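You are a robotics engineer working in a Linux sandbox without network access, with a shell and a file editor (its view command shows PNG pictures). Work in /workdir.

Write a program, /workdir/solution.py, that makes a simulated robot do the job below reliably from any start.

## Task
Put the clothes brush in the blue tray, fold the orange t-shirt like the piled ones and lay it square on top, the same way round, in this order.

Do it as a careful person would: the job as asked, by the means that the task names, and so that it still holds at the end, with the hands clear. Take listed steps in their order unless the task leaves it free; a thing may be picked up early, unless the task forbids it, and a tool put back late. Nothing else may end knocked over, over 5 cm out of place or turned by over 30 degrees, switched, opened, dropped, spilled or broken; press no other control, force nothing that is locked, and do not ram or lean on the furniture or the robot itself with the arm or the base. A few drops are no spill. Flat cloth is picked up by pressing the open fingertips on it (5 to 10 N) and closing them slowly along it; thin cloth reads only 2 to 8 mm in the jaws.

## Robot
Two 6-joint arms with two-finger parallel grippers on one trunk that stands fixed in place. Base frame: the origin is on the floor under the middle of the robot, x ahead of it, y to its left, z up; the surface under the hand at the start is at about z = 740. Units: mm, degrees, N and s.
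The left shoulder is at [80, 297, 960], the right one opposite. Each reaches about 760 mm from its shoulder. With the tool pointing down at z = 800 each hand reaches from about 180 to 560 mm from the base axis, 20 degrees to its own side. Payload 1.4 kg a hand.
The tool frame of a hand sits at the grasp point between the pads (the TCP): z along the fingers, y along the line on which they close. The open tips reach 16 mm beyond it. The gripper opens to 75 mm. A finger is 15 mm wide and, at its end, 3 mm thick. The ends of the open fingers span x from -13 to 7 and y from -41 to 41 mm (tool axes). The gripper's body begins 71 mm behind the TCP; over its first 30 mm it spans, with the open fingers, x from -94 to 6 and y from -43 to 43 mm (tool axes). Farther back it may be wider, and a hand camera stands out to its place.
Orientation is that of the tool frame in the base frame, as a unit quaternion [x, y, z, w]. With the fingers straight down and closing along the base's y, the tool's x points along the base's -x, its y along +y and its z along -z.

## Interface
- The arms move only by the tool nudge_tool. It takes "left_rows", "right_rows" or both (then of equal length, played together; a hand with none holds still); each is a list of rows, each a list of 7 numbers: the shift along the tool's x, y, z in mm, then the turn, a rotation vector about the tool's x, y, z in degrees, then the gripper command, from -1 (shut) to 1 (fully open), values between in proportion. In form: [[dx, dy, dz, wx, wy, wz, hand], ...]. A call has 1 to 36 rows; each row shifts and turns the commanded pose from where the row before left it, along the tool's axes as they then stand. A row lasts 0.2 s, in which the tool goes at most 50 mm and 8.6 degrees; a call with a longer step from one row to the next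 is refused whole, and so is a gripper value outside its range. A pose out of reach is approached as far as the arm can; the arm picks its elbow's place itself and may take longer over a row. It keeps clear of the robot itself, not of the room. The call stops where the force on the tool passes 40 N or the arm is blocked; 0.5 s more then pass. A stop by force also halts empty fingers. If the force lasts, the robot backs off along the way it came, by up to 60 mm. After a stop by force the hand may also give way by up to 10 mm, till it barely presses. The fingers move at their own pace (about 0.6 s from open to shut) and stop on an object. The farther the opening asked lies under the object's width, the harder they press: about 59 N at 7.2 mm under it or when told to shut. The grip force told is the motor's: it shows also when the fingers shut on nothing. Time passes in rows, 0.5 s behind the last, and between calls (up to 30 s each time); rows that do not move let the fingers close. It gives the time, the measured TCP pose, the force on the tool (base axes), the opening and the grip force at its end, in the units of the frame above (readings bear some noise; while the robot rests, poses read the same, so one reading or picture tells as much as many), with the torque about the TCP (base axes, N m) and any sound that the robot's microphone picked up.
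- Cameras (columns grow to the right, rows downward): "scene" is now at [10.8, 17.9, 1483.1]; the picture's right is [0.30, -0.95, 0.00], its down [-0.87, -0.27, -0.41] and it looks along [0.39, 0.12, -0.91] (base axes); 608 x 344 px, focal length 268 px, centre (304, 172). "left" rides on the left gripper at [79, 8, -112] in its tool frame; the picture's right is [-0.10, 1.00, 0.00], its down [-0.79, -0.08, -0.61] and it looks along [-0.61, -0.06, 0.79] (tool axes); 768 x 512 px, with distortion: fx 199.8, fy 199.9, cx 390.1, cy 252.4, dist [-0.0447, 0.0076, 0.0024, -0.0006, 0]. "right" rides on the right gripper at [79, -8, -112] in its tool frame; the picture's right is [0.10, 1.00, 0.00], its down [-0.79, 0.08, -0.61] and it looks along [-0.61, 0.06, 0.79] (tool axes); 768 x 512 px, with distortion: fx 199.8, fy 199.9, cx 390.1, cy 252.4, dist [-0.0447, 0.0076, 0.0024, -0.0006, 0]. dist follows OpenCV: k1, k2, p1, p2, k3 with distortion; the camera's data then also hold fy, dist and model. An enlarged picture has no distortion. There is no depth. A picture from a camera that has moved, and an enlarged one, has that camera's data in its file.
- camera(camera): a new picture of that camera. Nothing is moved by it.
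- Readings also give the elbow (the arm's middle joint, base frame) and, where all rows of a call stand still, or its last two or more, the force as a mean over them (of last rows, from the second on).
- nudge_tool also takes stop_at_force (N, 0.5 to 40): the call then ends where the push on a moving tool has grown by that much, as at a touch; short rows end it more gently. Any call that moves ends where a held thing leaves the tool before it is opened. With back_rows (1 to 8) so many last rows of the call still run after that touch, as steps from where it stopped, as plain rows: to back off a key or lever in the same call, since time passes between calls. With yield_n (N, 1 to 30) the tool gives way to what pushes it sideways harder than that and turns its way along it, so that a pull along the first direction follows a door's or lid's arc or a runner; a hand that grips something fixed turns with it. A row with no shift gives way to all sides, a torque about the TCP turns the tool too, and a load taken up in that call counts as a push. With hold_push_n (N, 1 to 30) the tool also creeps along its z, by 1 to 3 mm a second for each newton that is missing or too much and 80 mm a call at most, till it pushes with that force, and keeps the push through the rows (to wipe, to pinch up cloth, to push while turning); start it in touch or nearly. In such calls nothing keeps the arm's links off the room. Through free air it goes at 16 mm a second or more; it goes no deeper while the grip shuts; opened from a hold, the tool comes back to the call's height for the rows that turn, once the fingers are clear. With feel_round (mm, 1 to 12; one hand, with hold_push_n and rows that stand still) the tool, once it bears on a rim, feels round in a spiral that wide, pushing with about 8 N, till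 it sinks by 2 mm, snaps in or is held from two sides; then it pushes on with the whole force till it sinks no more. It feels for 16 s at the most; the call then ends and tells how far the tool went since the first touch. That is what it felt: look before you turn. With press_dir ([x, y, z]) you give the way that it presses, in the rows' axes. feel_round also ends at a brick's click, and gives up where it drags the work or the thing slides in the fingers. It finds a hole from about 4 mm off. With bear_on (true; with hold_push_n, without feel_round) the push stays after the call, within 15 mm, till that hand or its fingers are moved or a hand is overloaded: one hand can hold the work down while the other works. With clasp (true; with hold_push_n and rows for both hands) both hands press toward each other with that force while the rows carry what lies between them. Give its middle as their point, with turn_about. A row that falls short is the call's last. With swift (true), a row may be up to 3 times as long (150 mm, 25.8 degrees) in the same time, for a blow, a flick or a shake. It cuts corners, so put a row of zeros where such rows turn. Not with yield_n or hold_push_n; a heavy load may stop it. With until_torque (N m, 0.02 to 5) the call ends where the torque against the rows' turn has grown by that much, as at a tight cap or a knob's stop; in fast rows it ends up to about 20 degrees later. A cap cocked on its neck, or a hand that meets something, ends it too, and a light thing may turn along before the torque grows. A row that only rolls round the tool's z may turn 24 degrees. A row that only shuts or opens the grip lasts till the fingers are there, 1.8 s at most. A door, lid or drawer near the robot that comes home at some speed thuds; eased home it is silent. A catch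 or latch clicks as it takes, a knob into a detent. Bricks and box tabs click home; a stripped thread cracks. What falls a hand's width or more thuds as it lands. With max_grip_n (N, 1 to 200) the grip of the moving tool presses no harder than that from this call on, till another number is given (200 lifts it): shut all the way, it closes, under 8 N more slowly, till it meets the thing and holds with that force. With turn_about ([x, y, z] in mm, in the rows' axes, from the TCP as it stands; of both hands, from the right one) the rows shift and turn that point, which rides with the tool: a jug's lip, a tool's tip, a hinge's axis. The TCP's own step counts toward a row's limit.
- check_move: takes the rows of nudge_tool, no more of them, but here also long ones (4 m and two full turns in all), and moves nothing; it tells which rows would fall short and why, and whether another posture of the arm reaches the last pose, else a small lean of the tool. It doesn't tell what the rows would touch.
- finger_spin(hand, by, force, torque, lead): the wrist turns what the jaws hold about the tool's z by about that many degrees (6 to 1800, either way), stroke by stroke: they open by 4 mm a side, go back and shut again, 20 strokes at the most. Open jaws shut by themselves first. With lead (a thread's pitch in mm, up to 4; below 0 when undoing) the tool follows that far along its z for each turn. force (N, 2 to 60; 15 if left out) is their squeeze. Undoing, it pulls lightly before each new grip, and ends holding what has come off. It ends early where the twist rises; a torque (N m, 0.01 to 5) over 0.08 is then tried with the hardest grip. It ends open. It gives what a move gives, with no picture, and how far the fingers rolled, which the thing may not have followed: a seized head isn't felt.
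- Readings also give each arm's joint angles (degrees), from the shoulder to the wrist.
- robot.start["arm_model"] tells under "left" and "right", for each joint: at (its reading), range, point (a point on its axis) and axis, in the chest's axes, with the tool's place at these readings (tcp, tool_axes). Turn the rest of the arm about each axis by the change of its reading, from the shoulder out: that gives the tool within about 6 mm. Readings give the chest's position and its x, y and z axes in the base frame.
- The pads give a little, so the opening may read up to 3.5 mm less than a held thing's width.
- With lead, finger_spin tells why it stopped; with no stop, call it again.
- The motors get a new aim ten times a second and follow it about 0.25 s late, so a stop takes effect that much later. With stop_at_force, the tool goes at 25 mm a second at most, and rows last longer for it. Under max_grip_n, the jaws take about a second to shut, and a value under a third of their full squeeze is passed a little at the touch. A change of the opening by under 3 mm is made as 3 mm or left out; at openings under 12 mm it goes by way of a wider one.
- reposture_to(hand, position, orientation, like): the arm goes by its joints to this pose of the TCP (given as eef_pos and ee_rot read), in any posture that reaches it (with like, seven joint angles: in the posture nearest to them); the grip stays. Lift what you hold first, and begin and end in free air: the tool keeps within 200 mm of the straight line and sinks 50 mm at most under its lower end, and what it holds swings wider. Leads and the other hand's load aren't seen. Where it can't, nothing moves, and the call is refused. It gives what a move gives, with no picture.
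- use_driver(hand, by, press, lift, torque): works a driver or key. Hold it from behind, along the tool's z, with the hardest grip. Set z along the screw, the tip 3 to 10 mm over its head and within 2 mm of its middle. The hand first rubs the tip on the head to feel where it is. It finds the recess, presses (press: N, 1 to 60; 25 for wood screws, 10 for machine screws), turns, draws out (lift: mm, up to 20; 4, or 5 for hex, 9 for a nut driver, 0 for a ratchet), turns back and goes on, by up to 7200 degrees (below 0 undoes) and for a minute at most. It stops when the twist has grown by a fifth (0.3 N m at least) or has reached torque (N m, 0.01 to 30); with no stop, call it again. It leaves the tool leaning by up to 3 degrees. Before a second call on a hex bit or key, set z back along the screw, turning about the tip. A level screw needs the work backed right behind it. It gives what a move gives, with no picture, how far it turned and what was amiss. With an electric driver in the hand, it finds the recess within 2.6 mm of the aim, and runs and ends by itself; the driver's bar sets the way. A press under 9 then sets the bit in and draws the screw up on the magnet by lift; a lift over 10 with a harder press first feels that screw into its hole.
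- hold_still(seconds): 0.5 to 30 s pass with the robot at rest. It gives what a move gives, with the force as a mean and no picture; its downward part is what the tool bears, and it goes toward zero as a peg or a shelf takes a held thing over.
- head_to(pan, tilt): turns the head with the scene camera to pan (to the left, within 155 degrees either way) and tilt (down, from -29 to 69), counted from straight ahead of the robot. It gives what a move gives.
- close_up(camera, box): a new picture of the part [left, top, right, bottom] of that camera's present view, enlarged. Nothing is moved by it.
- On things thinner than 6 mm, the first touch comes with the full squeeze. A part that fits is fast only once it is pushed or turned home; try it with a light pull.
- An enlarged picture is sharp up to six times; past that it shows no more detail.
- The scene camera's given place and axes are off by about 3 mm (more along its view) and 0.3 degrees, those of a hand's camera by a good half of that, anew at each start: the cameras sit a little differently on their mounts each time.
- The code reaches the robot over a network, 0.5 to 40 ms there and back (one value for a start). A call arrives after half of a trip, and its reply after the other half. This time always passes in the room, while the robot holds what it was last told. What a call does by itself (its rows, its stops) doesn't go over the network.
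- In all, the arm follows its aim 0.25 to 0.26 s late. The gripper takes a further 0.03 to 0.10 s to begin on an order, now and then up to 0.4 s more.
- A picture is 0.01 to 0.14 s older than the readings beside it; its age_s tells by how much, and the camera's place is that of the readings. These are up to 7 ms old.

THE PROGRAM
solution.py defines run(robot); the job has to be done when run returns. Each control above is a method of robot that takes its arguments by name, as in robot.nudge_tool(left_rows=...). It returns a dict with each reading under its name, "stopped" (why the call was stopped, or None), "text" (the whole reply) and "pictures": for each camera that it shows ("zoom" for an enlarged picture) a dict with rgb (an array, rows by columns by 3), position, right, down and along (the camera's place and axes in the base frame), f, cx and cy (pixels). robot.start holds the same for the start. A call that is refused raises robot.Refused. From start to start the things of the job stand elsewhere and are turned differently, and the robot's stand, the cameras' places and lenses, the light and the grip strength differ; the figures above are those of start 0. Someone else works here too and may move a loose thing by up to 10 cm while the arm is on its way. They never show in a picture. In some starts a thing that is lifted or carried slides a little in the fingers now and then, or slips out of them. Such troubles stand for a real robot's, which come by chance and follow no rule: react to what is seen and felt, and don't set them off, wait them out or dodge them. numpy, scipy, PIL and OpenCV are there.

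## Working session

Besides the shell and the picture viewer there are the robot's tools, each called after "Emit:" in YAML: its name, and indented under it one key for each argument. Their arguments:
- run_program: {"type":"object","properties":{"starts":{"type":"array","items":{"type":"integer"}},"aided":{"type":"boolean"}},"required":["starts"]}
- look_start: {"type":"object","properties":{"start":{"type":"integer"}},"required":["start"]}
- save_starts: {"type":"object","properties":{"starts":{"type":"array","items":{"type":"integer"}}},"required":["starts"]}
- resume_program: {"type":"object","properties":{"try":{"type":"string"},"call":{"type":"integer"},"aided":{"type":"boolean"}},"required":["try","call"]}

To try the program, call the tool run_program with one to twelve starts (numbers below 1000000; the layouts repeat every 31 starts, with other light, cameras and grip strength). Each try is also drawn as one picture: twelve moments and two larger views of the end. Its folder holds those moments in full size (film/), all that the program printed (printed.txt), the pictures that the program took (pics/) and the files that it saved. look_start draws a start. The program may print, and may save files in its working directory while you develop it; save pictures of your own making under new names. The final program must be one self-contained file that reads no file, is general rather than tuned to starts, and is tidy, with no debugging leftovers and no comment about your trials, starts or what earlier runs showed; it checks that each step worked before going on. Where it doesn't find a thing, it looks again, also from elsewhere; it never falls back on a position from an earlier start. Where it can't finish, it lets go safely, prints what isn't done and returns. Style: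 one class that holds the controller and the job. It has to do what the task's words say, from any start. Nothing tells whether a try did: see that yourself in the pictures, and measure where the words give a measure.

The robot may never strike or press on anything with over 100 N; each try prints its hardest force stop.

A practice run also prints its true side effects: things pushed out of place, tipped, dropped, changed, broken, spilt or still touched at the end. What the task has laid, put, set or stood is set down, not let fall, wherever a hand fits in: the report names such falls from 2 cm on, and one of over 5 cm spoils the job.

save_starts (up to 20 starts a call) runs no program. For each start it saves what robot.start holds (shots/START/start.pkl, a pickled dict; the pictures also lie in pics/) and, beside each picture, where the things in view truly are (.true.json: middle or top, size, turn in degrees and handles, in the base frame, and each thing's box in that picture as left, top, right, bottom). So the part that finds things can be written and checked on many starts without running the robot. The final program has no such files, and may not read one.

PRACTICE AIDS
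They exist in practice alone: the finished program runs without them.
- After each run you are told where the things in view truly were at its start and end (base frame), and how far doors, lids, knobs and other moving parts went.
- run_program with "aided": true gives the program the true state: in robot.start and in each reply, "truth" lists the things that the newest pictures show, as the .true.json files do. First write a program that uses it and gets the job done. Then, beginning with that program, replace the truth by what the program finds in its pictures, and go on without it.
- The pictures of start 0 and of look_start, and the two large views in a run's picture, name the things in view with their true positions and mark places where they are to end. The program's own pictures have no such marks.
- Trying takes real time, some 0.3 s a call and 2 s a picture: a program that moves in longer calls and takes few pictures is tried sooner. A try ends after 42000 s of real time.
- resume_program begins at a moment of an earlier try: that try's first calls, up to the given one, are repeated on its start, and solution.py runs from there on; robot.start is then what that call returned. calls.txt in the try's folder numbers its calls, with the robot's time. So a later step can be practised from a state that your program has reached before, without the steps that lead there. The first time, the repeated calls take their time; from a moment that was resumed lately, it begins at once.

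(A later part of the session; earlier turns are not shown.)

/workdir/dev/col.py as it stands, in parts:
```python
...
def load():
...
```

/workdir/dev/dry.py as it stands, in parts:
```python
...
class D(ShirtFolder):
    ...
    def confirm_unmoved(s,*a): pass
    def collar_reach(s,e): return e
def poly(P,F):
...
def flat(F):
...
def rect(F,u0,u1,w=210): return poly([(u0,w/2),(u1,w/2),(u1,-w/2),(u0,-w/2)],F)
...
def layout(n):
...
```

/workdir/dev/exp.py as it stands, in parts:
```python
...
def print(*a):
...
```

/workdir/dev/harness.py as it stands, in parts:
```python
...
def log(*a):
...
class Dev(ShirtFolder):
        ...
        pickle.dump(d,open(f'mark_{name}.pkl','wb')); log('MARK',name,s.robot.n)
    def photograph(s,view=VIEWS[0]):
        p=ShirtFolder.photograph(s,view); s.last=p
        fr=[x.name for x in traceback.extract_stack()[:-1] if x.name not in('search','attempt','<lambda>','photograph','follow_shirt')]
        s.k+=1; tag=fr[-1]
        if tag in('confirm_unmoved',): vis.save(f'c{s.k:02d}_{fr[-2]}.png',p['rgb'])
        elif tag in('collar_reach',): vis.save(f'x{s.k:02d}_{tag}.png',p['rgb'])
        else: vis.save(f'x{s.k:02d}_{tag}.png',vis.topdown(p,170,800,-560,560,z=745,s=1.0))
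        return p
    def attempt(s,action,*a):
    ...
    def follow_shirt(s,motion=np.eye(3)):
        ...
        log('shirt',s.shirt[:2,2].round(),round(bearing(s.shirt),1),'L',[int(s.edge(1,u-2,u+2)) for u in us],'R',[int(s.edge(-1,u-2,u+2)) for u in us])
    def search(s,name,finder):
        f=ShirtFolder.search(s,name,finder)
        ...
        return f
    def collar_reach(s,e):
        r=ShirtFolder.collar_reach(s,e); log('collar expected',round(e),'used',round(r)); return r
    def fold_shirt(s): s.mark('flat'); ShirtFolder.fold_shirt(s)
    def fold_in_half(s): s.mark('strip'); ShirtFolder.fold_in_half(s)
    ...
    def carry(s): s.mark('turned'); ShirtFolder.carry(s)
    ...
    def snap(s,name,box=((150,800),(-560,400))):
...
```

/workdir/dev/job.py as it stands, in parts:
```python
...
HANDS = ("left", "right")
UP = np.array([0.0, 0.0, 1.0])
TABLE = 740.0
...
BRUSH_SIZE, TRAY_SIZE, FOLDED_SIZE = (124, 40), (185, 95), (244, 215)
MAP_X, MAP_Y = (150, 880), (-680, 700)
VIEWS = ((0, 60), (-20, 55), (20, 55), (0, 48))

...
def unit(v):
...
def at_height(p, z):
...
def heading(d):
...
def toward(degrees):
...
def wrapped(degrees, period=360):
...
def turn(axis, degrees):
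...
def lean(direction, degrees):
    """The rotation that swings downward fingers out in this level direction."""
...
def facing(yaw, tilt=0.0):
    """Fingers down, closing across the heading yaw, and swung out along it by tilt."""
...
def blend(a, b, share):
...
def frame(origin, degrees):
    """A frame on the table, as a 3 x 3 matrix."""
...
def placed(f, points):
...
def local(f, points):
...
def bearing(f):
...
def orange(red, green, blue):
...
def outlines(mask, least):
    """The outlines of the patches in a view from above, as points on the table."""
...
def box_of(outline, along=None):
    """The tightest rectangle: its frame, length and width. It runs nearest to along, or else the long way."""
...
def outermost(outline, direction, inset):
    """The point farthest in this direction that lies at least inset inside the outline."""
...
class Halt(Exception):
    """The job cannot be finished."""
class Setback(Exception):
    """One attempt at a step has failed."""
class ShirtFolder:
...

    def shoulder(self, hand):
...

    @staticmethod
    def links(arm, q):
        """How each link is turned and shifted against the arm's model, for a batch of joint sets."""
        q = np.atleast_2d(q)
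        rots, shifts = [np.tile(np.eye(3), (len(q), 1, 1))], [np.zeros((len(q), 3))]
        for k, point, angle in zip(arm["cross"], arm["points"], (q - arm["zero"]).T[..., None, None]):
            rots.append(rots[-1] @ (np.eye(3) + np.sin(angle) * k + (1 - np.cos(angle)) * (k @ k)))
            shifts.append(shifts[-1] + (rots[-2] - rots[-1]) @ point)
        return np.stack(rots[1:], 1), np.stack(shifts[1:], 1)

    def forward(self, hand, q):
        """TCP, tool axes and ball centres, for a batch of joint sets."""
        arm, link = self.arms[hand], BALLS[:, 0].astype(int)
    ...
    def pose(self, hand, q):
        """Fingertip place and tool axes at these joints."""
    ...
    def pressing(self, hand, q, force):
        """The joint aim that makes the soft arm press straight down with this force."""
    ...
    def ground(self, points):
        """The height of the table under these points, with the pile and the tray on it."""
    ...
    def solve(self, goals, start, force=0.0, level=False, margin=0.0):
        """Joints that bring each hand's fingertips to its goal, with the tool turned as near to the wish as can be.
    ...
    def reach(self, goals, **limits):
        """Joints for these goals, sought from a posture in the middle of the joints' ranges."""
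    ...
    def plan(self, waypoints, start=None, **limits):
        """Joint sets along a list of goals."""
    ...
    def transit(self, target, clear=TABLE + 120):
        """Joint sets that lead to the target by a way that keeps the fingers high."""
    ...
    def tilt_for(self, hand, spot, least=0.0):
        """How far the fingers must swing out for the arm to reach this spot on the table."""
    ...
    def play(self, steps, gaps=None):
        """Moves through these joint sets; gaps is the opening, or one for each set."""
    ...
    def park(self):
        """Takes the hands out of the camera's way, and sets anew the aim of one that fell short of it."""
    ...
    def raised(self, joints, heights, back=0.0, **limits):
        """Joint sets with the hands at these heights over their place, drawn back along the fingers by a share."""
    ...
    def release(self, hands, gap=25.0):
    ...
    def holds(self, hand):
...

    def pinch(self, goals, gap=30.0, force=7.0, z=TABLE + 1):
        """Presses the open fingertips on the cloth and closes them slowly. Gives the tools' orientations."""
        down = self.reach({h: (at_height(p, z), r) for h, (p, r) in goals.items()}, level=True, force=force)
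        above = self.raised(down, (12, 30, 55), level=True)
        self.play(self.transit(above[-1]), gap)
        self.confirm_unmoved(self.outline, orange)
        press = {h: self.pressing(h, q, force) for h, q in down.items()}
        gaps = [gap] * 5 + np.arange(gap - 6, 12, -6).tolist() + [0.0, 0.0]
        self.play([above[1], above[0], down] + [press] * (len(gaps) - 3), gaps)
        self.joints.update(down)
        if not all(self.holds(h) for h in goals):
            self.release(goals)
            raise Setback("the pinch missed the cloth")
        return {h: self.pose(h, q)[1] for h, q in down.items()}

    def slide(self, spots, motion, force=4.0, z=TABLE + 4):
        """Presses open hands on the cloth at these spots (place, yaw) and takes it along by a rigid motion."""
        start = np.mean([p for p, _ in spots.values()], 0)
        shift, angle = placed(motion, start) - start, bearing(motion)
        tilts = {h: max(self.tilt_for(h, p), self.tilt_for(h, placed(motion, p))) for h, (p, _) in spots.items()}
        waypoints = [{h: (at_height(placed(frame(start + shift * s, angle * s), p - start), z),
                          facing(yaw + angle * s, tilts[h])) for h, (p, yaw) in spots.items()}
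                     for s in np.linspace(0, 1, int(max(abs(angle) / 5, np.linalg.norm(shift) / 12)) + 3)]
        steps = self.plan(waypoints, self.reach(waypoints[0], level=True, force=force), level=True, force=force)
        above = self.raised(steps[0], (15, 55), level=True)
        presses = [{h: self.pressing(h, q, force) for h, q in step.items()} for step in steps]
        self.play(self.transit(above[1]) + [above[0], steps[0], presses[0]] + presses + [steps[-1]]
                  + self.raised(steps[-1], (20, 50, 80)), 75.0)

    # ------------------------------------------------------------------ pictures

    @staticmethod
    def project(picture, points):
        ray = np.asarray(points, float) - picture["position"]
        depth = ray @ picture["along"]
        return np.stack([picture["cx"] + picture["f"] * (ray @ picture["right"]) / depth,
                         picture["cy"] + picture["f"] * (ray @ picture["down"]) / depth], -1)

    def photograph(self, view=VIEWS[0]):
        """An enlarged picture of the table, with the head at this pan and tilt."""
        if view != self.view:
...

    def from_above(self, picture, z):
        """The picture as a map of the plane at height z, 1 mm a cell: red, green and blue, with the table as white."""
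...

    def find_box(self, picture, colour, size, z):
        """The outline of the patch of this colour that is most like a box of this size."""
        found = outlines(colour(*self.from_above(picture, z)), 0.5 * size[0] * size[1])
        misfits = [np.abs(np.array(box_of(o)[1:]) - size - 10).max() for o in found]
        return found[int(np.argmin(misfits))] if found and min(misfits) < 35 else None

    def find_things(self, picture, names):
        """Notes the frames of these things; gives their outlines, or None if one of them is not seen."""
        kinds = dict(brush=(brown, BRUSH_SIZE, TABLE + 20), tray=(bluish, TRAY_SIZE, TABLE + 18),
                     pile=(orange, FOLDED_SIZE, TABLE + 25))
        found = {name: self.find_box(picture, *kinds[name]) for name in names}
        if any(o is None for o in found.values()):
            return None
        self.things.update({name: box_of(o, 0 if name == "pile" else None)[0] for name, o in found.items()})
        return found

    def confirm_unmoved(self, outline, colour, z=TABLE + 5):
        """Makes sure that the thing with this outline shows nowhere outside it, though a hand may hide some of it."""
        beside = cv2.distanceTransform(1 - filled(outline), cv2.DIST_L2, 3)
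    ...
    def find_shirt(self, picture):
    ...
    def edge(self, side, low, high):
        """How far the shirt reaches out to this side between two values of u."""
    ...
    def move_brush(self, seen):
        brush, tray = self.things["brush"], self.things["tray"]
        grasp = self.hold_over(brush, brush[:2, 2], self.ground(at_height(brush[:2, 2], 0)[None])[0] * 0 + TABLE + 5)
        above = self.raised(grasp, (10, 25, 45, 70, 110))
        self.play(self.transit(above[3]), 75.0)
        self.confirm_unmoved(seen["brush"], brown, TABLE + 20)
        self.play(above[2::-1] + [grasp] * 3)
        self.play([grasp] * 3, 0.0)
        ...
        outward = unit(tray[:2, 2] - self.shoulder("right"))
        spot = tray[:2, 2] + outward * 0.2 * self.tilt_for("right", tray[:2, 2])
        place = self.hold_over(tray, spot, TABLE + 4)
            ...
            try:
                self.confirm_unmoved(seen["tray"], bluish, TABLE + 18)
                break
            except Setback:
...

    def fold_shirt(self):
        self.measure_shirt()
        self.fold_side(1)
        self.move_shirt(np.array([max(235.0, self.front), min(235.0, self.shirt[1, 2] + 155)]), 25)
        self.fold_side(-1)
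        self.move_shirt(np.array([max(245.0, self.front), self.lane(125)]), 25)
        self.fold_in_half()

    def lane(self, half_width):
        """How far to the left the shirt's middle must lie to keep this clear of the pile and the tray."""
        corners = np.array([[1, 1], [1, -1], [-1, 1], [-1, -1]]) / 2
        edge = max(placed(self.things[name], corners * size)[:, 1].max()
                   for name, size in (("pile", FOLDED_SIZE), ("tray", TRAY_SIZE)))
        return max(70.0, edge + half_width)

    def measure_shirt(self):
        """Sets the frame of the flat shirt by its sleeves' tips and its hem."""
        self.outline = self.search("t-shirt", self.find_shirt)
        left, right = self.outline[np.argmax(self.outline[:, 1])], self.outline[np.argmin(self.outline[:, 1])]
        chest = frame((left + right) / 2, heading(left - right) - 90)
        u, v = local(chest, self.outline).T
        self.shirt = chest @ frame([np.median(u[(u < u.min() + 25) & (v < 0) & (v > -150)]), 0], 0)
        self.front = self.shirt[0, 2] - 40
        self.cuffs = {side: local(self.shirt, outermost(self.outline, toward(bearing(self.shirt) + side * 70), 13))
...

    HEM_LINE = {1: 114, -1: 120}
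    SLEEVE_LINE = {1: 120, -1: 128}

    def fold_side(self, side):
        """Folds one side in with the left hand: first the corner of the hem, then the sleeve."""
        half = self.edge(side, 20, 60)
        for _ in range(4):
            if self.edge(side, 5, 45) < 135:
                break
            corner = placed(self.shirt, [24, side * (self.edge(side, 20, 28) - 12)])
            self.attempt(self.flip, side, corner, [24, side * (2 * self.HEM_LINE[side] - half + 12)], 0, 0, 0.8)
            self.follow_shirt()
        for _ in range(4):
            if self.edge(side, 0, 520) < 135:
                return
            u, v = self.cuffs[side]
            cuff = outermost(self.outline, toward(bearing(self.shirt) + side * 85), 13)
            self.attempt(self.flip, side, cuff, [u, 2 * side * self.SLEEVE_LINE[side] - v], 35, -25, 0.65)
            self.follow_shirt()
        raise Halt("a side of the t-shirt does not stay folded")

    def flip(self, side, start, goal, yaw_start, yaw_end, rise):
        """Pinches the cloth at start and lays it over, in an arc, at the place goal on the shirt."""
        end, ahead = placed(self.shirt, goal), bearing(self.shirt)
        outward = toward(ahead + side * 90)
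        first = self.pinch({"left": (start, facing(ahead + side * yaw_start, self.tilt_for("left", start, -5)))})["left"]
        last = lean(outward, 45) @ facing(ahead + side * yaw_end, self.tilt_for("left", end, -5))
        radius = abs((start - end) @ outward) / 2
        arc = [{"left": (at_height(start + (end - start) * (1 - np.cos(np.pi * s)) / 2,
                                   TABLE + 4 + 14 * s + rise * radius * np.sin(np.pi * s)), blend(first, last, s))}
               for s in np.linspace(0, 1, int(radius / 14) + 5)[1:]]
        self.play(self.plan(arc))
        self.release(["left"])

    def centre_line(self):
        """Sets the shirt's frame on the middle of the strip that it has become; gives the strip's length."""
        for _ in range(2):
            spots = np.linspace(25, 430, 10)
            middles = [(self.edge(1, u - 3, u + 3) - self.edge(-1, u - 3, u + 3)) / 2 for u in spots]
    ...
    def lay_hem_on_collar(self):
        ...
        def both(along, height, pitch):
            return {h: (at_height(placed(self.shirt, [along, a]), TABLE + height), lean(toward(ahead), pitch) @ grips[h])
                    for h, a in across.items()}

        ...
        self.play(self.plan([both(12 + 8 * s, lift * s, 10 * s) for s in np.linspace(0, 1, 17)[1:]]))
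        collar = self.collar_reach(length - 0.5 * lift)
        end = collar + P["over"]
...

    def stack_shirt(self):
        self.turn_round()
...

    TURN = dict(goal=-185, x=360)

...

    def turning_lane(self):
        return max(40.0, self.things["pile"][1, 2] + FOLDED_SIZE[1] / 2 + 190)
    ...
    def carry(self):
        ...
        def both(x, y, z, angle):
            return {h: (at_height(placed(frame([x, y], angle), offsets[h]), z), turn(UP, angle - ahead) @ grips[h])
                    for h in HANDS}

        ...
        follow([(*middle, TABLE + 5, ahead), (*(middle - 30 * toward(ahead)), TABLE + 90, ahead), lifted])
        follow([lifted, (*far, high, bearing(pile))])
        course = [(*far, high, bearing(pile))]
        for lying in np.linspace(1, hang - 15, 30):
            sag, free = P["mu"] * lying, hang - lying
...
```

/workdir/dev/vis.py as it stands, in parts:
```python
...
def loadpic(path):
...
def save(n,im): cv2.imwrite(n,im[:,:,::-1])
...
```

```bash
cd /workdir/dev; python3 - <<'E'
import re
s=open('job.py').read()
def sub(a,b,cnt=1):
    global s
    assert a in s,a
    s=s.replace(a,b,cnt)
def block(start,end,new):
    global s
    i=s.index(start); j=s.index(end,i); s=s[:i]+new+s[j:]
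block('    def pinch(self','    # ------------------------------------------------------------------ pictures','''    def pinch(self, goals, gap=30.0, force=7.0, z=TABLE + 1):
        """Presses the open fingertips on the cloth and closes them slowly.

        Gives for each hand its tool axes and the offset by which its own camera has corrected its place.
        """
        down = self.reach({h: (at_height(p, z), r) for h, (p, r) in goals.items()}, level=True, force=force)
        above = self.raised(down, (22, 55), level=True)
        self.play(self.transit(above[1]) + [above[0]], gap)
        self.confirm_unmoved(self.outline, orange)
        offsets = {h: self.sight_error(h, p) for h, (p, _) in goals.items()}
        down = self.solve({h: (at_height(p + offsets[h], z), r) for h, (p, r) in goals.items()},
                          {**self.joints, **down}, level=True, force=force)
        press = {h: self.pressing(h, q, force) for h, q in down.items()}
        gaps = [gap] * 5 + np.arange(gap - 6, 12, -6).tolist() + [0.0, 0.0]
        self.play(self.raised(down, (20, 10), level=True) + [down] + [press] * (len(gaps) - 3), gaps)
        self.joints.update(down)
        if not all(self.holds(h) for h in goals):
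            self.release(goals)
            raise Setback("the pinch missed the cloth")
        return {h: (self.pose(h, q)[1], offsets[h]) for h, q in down.items()}

    def slide(self, spots, motion, detour=0.0, force=4.0):
        """Presses open hands on the cloth at these spots (place, yaw) and takes it along by a rigid motion.

        Cloth turns under a hand more easily while it travels, so the way may bow out to the left by detour.
        """
        start = np.mean([p for p, _ in spots.values()], 0)
        shift, angle = placed(motion, start) - start, bearing(motion)
        tilts = {h: 0.0 if detour else max(self.tilt_for(h, p), self.tilt_for(h, placed(motion, p)))
                 for h, (p, _) in spots.items()}
        waypoints = []
        for s in np.linspace(0, 1, int(max(abs(angle) / 4.5, (np.linalg.norm(shift) + 2 * detour) / 12)) + 3):
            carrier = frame(start + shift * s + [0, detour * np.sin(np.pi * s)], angle * s)
            waypoints.append({h: (at_height(placed(carrier, p - start), TABLE + 4), facing(yaw + angle * s, tilts[h]))
                              for h, (p, yaw) in spots.items()})
        steps = self.plan(waypoints, self.reach(waypoints[0], level=True, force=force), level=True, force=force)
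        above = self.raised(steps[0], (15, 55), level=True)
        presses = [{h: self.pressing(h, q, force) for h, q in step.items()} for step in steps]
        self.play(self.transit(above[1]) + [above[0], steps[0], presses[0]], 75.0)
        self.play(presses + [steps[-1]] + self.raised(steps[-1], (20, 50, 80)))

''')
block('    @staticmethod\n    def project','    def photograph','''    @staticmethod
    def project(picture, points):
        ray = np.asarray(points, float) - picture["position"]
        depth = np.maximum(ray @ picture["along"], 1.0)
        x, y = ray @ picture["right"] / depth, ray @ picture["down"] / depth
        k1, k2, p1, p2, _ = picture.get("dist", np.zeros(5))
        square = x * x + y * y
        radial = 1 + k1 * square + k2 * square ** 2
        return np.stack([picture["cx"] + picture["f"] * (x * radial + 2 * p1 * x * y + p2 * (square + 2 * x * x)),
                         picture["cy"] + picture["f"] * (y * radial + 2 * p2 * x * y + p1 * (square + 2 * y * y))], -1)

''')
block('    def from_above','    def search','''    def from_above(self, picture, z, xs=MAP_X, ys=MAP_Y):
        """The picture as a map of the plane at height z, 1 mm a cell: red, green and blue, with the table as white."""
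        def colours(x, y):
            x, y = np.meshgrid(x, y, indexing="ij")
            pixels = self.project(picture, np.stack([x, y, np.full(x.shape, z)], -1)).astype(np.float32) - 0.5
            return cv2.remap(picture["rgb"], pixels[..., 0], pixels[..., 1], cv2.INTER_LINEAR).astype(np.float32)

        sample = colours(np.arange(200, 800, 5), np.arange(-480, 500, 5)).reshape(-1, 3)
        brightness = sample.min(1)
        white = np.median(sample[brightness >= np.percentile(brightness[brightness > 0], 75)], 0)
        return cv2.GaussianBlur(colours(np.arange(*xs), np.arange(*ys)) / white, (0, 0), 1.0).transpose(2, 0, 1)

    def sight_error(self, hand, spot, window=60, play=24):
        """How far from its mapped place the hand's own camera sees the shirt's outline round this spot."""
        picture, (x, y) = self.robot.camera(camera=hand)["pictures"][hand], np.round(spot).astype(int)
        view = self.from_above(picture, TABLE + 4, (x - window, x + window + 1), (y - window, y + window + 1))
        table = (view.min(0) > 0.35) & (view.min(0) > 0.7 * view.max(0))
        wide = window + play
        mapped = np.zeros((2 * wide + 1,) * 2, np.float32)
        cv2.fillPoly(mapped, [np.round(self.outline - [x - wide, y - wide])[:, ::-1].astype(np.int32)], 2.0)
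        mapped = (mapped - 1) * (np.arange(x - wide, x + wide + 1) > HIDDEN + 4).astype(np.float32)[:, None]
        seen = (orange(*view).astype(np.float32) - table) * (np.arange(x - window, x + window + 1) > HIDDEN + 12)[:, None]
        shifts = np.stack(np.meshgrid(*[np.arange(play, -play - 1, -1.0)] * 2, indexing="ij"), -1)
        score = cv2.matchTemplate(mapped, seen.astype(np.float32), cv2.TM_CCORR) - 0.6 * np.sum(shifts ** 2, -1)
        return shifts[np.unravel_index(np.argmax(score), score.shape)]

''')
sub('VIEWS = (','HIDDEN = 190  # the chest hides the table up to this x\nVIEWS = (')
block('    def find_box','    def confirm_unmoved','''    def find_box(self, picture, colour, size, z):
        """The outline of the patch of this colour, in the right arm's reach, that is most like a box of this size."""
        found = [o for o in outlines(colour(*self.from_above(picture, z)), 0.5 * size[0] * size[1])
                 if np.linalg.norm(o.mean(0) - self.shoulder("right")) < 770]
        misfits = [np.abs(np.array(box_of(o)[1:]) - size - 3).max() for o in found]
        return found[int(np.argmin(misfits))] if found and min(misfits) < 32 else None

    def find_things(self, picture, names):
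        """Notes the frames of these things; gives their outlines, or None if one of them is not seen."""
        kinds = dict(brush=(brown, BRUSH_SIZE, TABLE + 23), tray=(bluish, TRAY_SIZE, TABLE + 14),
                     pile=(orange, FOLDED_SIZE, TABLE + 22))
        found = {name: self.find_box(picture, *kinds[name]) for name in names}
        if any(o is None for o in found.values()):
            return None
        self.things.update({name: box_of(o, 0 if name == "pile" else None)[0] for name, o in found.items()})
        return found

''')
sub('brown, TABLE + 20)\n        self.play(above','brown, TABLE + 23)\n        self.play(above')
sub('bluish, TABLE + 18)\n                break','bluish, TABLE + 14)\n                break')
sub("self.ground(at_height(brush[:2, 2], 0)[None])[0] * 0 + TABLE + 5","TABLE + 5")
sub('outward * 0.2 *','outward * 0.3 *')
block('    def fold_shirt','    def lane','''    def fold_shirt(self):
        self.measure_shirt()
        if self.shirt[1, 2] + self.cuff_beyond_reach() > 235 and self.cuff_beyond_reach() > 30:
            self.move_shirt([self.front + 5, self.shirt[1, 2]], {"left": (70, 110), "right": (70, -110)})
            self.measure_cuffs()
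        self.fold_side(1)
        if self.cuff_beyond_reach() > 30:
            self.move_shirt(self.shirt[:2, 2] + [0, max(self.cuff_beyond_reach(), 50)], {"left": (370, 20), "right": (100, 20)})
        self.fold_side(-1)
        self.centre_line()
        hem = np.array([max(245.0, self.front + 5), self.lane(125)])
        for tolerance in (15, 35):
            if np.linalg.norm(self.shirt[:2, 2] - hem) > tolerance or abs(bearing(self.shirt)) > tolerance / 3:
                self.move_shirt(hem, {"left": (360, -15), "right": (100, -15)}, 0.0)
        self.fold_in_half()

    def cuff_beyond_reach(self):
        """How far the shirt would have to move left for the left arm to reach its right cuff with ease."""
        x, y = placed(self.shirt, self.cuffs[-1]) - self.shoulder("left")
        return -y - np.sqrt(max(635 ** 2 - x ** 2, 0))

''')
block('        self.front = self.shirt[0, 2] - 40','    HEM_LINE','''        self.front = self.shirt[0, 2] - 42
        self.measure_cuffs()

    def measure_cuffs(self):
        self.cuffs = {side: local(self.shirt, outermost(self.outline, toward(bearing(self.shirt) + side * 70), 13))
                      for side in (1, -1)}

    def move_shirt(self, hem, spots, ahead=None):
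        """Slides the shirt, pressed at these places on it, till its hem is at this place."""
        way = hem - self.shirt[:2, 2]
        goal = frame(hem + 8 * unit(way), bearing(self.shirt) if ahead is None else ahead)
        motion = goal @ np.linalg.inv(self.shirt)
        yaws = {"left": -10, "right": 20}
        self.attempt(self.slide, {h: (placed(self.shirt, p), yaws[h]) for h, p in spots.items()}, motion)
        self.follow_shirt(motion)

''')
block('    def fold_side','    def centre_line','''    def fold_side(self, side):
        """Folds one side in with the left hand: first the corner of the hem, then the sleeve."""
        half = self.edge(side, 20, 60)
        for miss in range(4):
            if self.edge(side, 5, 45) < half - 25:
                break
            inset = 12 + 3 * miss
            corner = placed(self.shirt, [24, side * (self.edge(side, 20, 28) - inset)])
            self.attempt(self.flip, side, corner, [24, side * (2 * self.HEM_LINE[side] - half + inset)], 0, 0, 0.8)
            self.follow_shirt()
        for miss in range(4):
            if self.edge(side, 250, 520) < 160:
                break
            u, v = self.cuffs[side]
            cuff = outermost(self.outline, toward(bearing(self.shirt) + side * 85), 13 + 3 * miss)
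            self.attempt(self.flip, side, cuff, [u, 2 * side * self.SLEEVE_LINE[side] - v], 35, -25, 0.65)
            self.follow_shirt()
        if self.edge(side, 0, 520) > 160:
            raise Halt("a side of the t-shirt does not stay folded")

    def flip(self, side, start, goal, yaw_start, yaw_end, rise):
        """Pinches the cloth at start and lays it over, in an arc, at the place goal on the shirt."""
        end, ahead = placed(self.shirt, goal), bearing(self.shirt)
        outward = toward(ahead + side * 90)
        wish = facing(ahead + side * yaw_start, self.tilt_for("left", start, -5))
        first, offset = self.pinch({"left": (start, wish)})["left"]
        last = lean(outward, 45) @ facing(ahead + side * yaw_end, self.tilt_for("left", end, -5))
        radius = abs((start - end) @ outward) / 2
        arc = [{"left": (at_height(start + offset + (end - start) * (1 - np.cos(np.pi * s)) / 2,
                                   TABLE + 4 + 14 * s + rise * radius * np.sin(np.pi * s)), blend(first, last, s))}
               for s in np.linspace(0, 1, int(radius / 14) + 5)[1:]]
        self.play(self.plan(arc))
        self.release(["left"])

''')
sub('''            return {h: (at_height(placed(self.shirt, [along, a]), TABLE + height), lean(toward(ahead), pitch) @ grips[h])
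                    for h, a in across.items()}''','''            return {h: (at_height(placed(self.shirt, [along, across[h]]) + offset, TABLE + height),
                        lean(toward(ahead), pitch) @ rot) for h, (rot, offset) in grips.items()}''')
sub('collar = self.collar_reach(length - 0.5 * lift)','collar = length - self.collar_drag(0.55 * lift)')
block('    def collar_reach','    def stack_shirt','''    def collar_drag(self, expected):
        """How far lifting the hem has drawn the collar back, judged where the arms hide least of the shoulders."""
        found = outlines(orange(*self.from_above(self.photograph(self.view), TABLE + 5)), 300)
        before, now = local(self.shirt, self.outline), local(self.shirt, np.vstack(found + [np.zeros((1, 2))]))
        tops = [[np.max(p[np.abs(p[:, 1] - v) < 5, 0], initial=0.0) for v in range(-90, 91, 10)] for p in (before, now)]
        seen = np.sort(np.subtract(*tops))[2]
        return seen if abs(seen - expected) < 45 else expected

''')
block('    TURN = dict','    def turning_lane','''    TURN = dict(goal=180, x=365, detour=120, lag=30)

    def measure_package(self):
        """Sets the frame of the folded shirt: its middle, with u running from the straight fold to the collar."""
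        box, options = box_of(self.outline)[0], []
        for quarter in range(4):
            f = box @ frame([0, 0], 90 * quarter)
            u, v = local(f, self.outline).T
            spots = np.linspace(v.min(), v.max(), 21)[2:-2]
            near, far = (np.array([pick(u[np.abs(v - s) < 3]) for s in spots]) for pick in (np.min, np.max))
            line = np.polyfit(spots, near, 1)
            options.append((np.std(near - np.polyval(line, spots)) * 3 - np.std(far), f @ frame([0, 0], -np.degrees(line[0]))))
        f = min(options, key=lambda o: o[0])[1]
        points = local(f, self.outline)
        self.shirt = f @ frame((points.min(0) + points.max(0)) / 2, 0)

    def turn_round(self):
        """Twists the package clockwise under the left hand till its collar points at the robot."""
        P = self.TURN
        goal = np.array([max(P["x"], self.front + 150), self.turning_lane()])
        for _ in range(4):
            self.measure_package()
            missing, centre = wrapped(P["goal"] - bearing(self.shirt) + 90) - 90, self.shirt[:2, 2]
            if abs(missing) < 20 and np.linalg.norm(goal - centre) < 50:
                return
            stroke = np.clip(missing + np.clip(missing, -P["lag"], P["lag"]), -220, 220)
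            yaw = heading((centre + goal) / 2 - self.shoulder("left")) - stroke / 2
            self.attempt(self.slide, {"left": (centre, yaw)}, frame(goal, stroke) @ frame(-centre, 0), P["detour"])
            self.outline = self.search("t-shirt", self.find_shirt)
        raise Halt("the folded t-shirt does not turn round")

''')
sub('''            return {h: (at_height(placed(frame([x, y], angle), offsets[h]), z), turn(UP, angle - ahead) @ grips[h])
                    for h in HANDS}''','''            return {h: (at_height(placed(frame([x, y], angle), offsets[h]) + offset, z), turn(UP, angle - ahead) @ rot)
                    for h, (rot, offset) in grips.items()}''')
sub('''        follow([lifted, (*far, high, bearing(pile))])
''','''        follow([lifted, (*far, high, bearing(pile))])
        self.peek()
''')
sub('    def turning_lane','    def peek(self):\n        pass\n\n    def turning_lane')
open('job.py','w').write(s)
h=open('harness.py').read()
h=h.replace('''    def collar_reach(s,e):
        r=ShirtFolder.collar_reach(s,e); log('collar expected',round(e),'used',round(r)); return r
''','''    def collar_drag(s,e):
        r=ShirtFolder.collar_drag(s,e); log('collar drag expected',round(e),'used',round(r)); return r
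    def peek(s): s.snap('above')
    def measure_package(s):
        ShirtFolder.measure_package(s); log('packframe',s.shirt[:2,2].round(),round(bearing(s.shirt),1),np.ptp(local(s.shirt,s.outline),axis=0).round())
    def measure_shirt(s):
        ShirtFolder.measure_shirt(s); log('flat',s.shirt[:2,2].round(),round(bearing(s.shirt),1),'beyond',round(s.cuff_beyond_reach()))
    def sight_error(s,hand,spot,**k):
        orig=s.from_above; got=[]
        s.from_above=lambda *a:(got.append(orig(*a)),got[-1])[1]
        r=ShirtFolder.sight_error(s,hand,spot,**k); del s.from_above
        im=np.clip(got[0].transpose(1,2,0)*200,0,255).astype(np.uint8)[::-1,::-1]; im=cv2.resize(im,None,fx=2,fy=2); w=im.shape[0]//2
        for o,col in ((0*r,(0,0,255)),(r,(0,255,0))):
            K=w-2*(s.outline+o-np.round(spot)); cv2.polylines(im,[K[:,::-1].astype(np.int32)],True,col,1)
        cv2.circle(im,(w,w),3,(255,255,0)); vis.save(f'h{s.k:02d}_{hand}.png',im); log('sight',hand,np.round(spot),r); return r
''').replace("('collar_reach',)","('collar_drag',)")
open('harness.py','w').write(h)
d=open('dry.py').read().replace("def collar_reach(s,e): return e","def collar_drag(s,e): return e\n    def sight_error(s,*a): return np.zeros(2)"); open('dry.py','w').write(d)
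E
cat > t4.py <<'E'
from dry import *
import glob,vis
for d,k in (('019_start481',None),('019_start471',None)):
    S=pickle.load(open(f'/workdir/runs/{d}/mark_strip.pkl','rb')); c=D(); c.things=S['things']; c.shirt=S['shirt']
    zs=sorted(glob.glob(f'/workdir/runs/{d}/pics/*zoom.png')); n=int(glob.glob(f'/workdir/runs/{d}/x*collar*')[0].split('/')[-1][1:3])
    c.outline=c.find_shirt(vis.loadpic(zs[n-3])); L=c.centre_line(); c.photograph=lambda v:vis.loadpic(zs[n-1])
    print(d,L,L-ShirtFolder.collar_drag(c,135))
    for z in zs[n:-1]:
        c.outline=c.find_shirt(vis.loadpic(z)); c.measure_package(); print('  ',c.shirt[:2,2].round(),round(bearing(c.shirt)),np.ptp(local(c.shirt,c.outline),axis=0).round())
E
python3 t4.py
cat > t1.py <<'E'
from dry import *
import sys
for n in map(int,sys.argv[1:]):
    c=D(); c.things,F=layout(n); print(n,F[:2,2].round(),c.things['pile'][:2,2])
    c.name='brush'; c.move_brush({'brush':0,'tray':0}); c.park()
    c.search=lambda *a:flat(F)
    def side(s):
        c.outline=flat(c.shirt); c.name=f'hem{s}'
        c.flip(s,placed(c.shirt,[24,s*170]),[24,s*(2*c.HEM_LINE[s]-170)],0,0,0.8); c.park(); c.name=f'sleeve{s}'
        u,v=c.cuffs[s]; c.flip(s,placed(c.shirt,[u,v]),[u,2*s*c.SLEEVE_LINE[s]-v],35,-25,0.65); c.park(); c.shirt=frame([-6,0],0)@c.shirt
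        if s<0: c.outline=rect(c.shirt,0,485)
        c.name='slide'
    def follow(m): c.shirt=m@c.shirt; c.outline=placed(m,c.outline); c.park(); print('   slid to',c.shirt[:2,2].round())
    def half(): c.name='half'; c.lay_hem_on_collar(); c.park()
    c.follow_shirt=follow; c.fold_side=side; c.fold_in_half=half; c.fold_shirt()
    goal=np.array([max(c.TURN['x'],c.front+150),c.turning_lane()]); P=placed(c.shirt,[250,0]); c.name='twist'
    c.slide({'left':(P,heading((P+goal)/2-c.shoulder('left'))+105)},frame(goal,-210)@frame(-P,0),120); c.park()
    for a in (170,195):
        c.shirt=frame(goal,a); c.outline=rect(c.shirt,-125,125); c.name=f'carry{a}'; c.carry(); c.park()
E
python3 t1.py 0 3 4 12 14 15 16 24
```

```text
019_start481 477.9113422988657 349.8974966130219
   [507.  79.] 3 [247. 230.]
   [376.  44.] -96 [245. 239.]
   [362.  40.] -157 [246. 231.]
   [370.  34.] -162 [248. 230.]
   [370.  33.] -162 [248. 230.]
   [370.  34.] -162 [248. 230.]
   [370.  33.] -162 [248. 230.]
019_start471 480.0355903608684 344.97741353478705
   [524.  67.] 0 [271. 226.]
   [381.  39.] -101 [270. 233.]
   [381.  36.] -130 [272. 227.]
   [347.  42.] -113 [271. 228.]
   [347.  43.] -113 [272. 228.]
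   [347.  44.] -113 [272. 228.]
   [347.  45.] -112 [271. 228.]
0 [194. 227.] [ 323. -282.]
   slid to [248.  63.]
   twist slide: rows 19 room 99 miss 0 dR 135/0 jump 11
3 [194. 127.] [ 322. -346.]
   slid to [188. 185.]
   slid to [249.  63.]
   twist slide: rows 19 room 99 miss 0 dR 135/0 jump 11
   carry170 carry/follow: rows 19 room 97 miss 0 dR 29/26 jump 5
   carry170 carry/follow: rows 25 room -0 miss 0 dR 28/24 jump 12
   carry195 carry/follow: rows 20 room 87 miss 0 dR 29/23 jump 10
   carry195 carry/follow: rows 25 room -0 miss 0 dR 28/21 jump 12
4 [294. 227.] [ 412. -257.]
   slid to [249. 227.]
   slide move_shirt/slide: rows 35 room -0 miss 0 dR 5/25 jump 13
   slid to [243. 285.]
   slid to [258.  62.]
   twist slide: rows 19 room 99 miss 0 dR 135/0 jump 11
   carry170 carry/follow: rows 16 room 88 miss 0 dR 33/25 jump 5
   carry170 carry/follow: rows 24 room 81 miss 0 dR 31/23 jump 9
   carry195 carry/follow: rows 17 room 86 miss 0 dR 33/22 jump 10
   carry195 carry/follow: rows 24 room 80 miss 0 dR 31/20 jump 9
12 [294. 277.] [ 419. -221.]
   slid to [249. 277.]
   slid to [258.  62.]
   twist slide: rows 19 room 99 miss 0 dR 132/0 jump 11
   carry170 carry/follow: rows 16 room 91 miss 0 dR 30/25 jump 5
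   carry170 carry/follow: rows 24 room 86 miss 0 dR 28/23 jump 10
   carry195 carry/pinch: rows 22 room 53 miss 0 dR 0/73 jump 7
   carry195 carry/follow: rows 17 room 62 miss 0 dR 30/10 jump 8
   carry195 carry/follow: rows 24 room 13 miss 0 dR 28/1 jump 11
14 [280. 260.] [ 415. -218.]
   slid to [234. 261.]
   slid to [246.  62.]
   twist slide: rows 19 room 99 miss 0 dR 131/0 jump 11
   carry170 carry/follow: rows 16 room 89 miss 0 dR 31/23 jump 5
   carry170 carry/follow: rows 24 room 85 miss 0 dR 29/21 jump 10
   carry195 carry/follow: rows 17 room 88 miss 0 dR 31/19 jump 11
   carry195 carry/follow: rows 24 room 86 miss 0 dR 29/16 jump 10
15 [244. 177.] [ 374. -306.]
   slid to [200. 177.]
   slid to [249.  63.]
   twist slide: rows 19 room 99 miss 0 dR 135/0 jump 11
   carry170 carry/follow: rows 18 room 92 miss 0 dR 37/23 jump 6
   carry170 carry/follow: rows 24 room 51 miss 0 dR 35/21 jump 8
   carry195 carry/follow: rows 20 room 92 miss 0 dR 37/21 jump 9
   carry195 carry/follow: rows 24 room 48 miss 0 dR 35/19 jump 8
16 [234.  58.] [ 366. -425.]
   slid to [189.  58.]
   slid to [183. 167.]
   slid to [250.  63.]
   twist slide: rows 19 room 99 miss 0 dR 135/0 jump 11
   carry170 carry/follow: rows 25 room 97 miss 1 dR 67/34 jump 16
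   carry170 carry/follow: rows 24 room 35 miss 1 dR 63/32 jump 7
   carry195 carry/follow: rows 26 room 89 miss 1 dR 67/31 jump 17
   carry195 carry/follow: rows 24 room 35 miss 1 dR 63/29 jump 7
24 [244. 277.] [ 366. -231.]
   slid to [246.  86.]
   twist slide: rows 18 room 99 miss 0 dR 134/0 jump 11
```

```bash
cd /workdir; ls; ls dev; ls runs | tail -20; wc -l dev/job.py dev/harness.py; cat solution.py
```

```text
dev
pics
runs
shots
solution.py
start0
__pycache__
col.py
colfit.py
colmodel.pkl
colmodel_mir.pkl
colq.pkl
core.py
core_old.py
crop.py
dry.py
e2.py
exp.py
harness.py
job.py
kin.py
lib.py
m0.png
m16.png
m24.png
m8.png
mont.py
multi.sh
row.py
summ.py
t.png
t1.py
t2.py
t3.py
t4.py
tmp
tmp_tray.py
u.png
vis.py
016_start92
017_start92
018_start216
018_start247
018_start278
018_start309
018_start340
018_start371
018_start402
018_start433
019_start465
019_start468
019_start471
019_start477
019_start481
019_start489
020_start481
021_start481
022_start481
023_start481
  868 dev/job.py
  100 dev/harness.py
  968 total
import sys; sys.path.insert(0,'/workdir/dev')
from e2 import *
def run(robot):
    c=Dev(robot,('019_start481','half')); V=variant(20)
    [lambda:one_hand(c),lambda:roll_turn(c,8),lambda:roll_turn(c,4),lambda:drag_turn(c)][V]()
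    c.bye()
```

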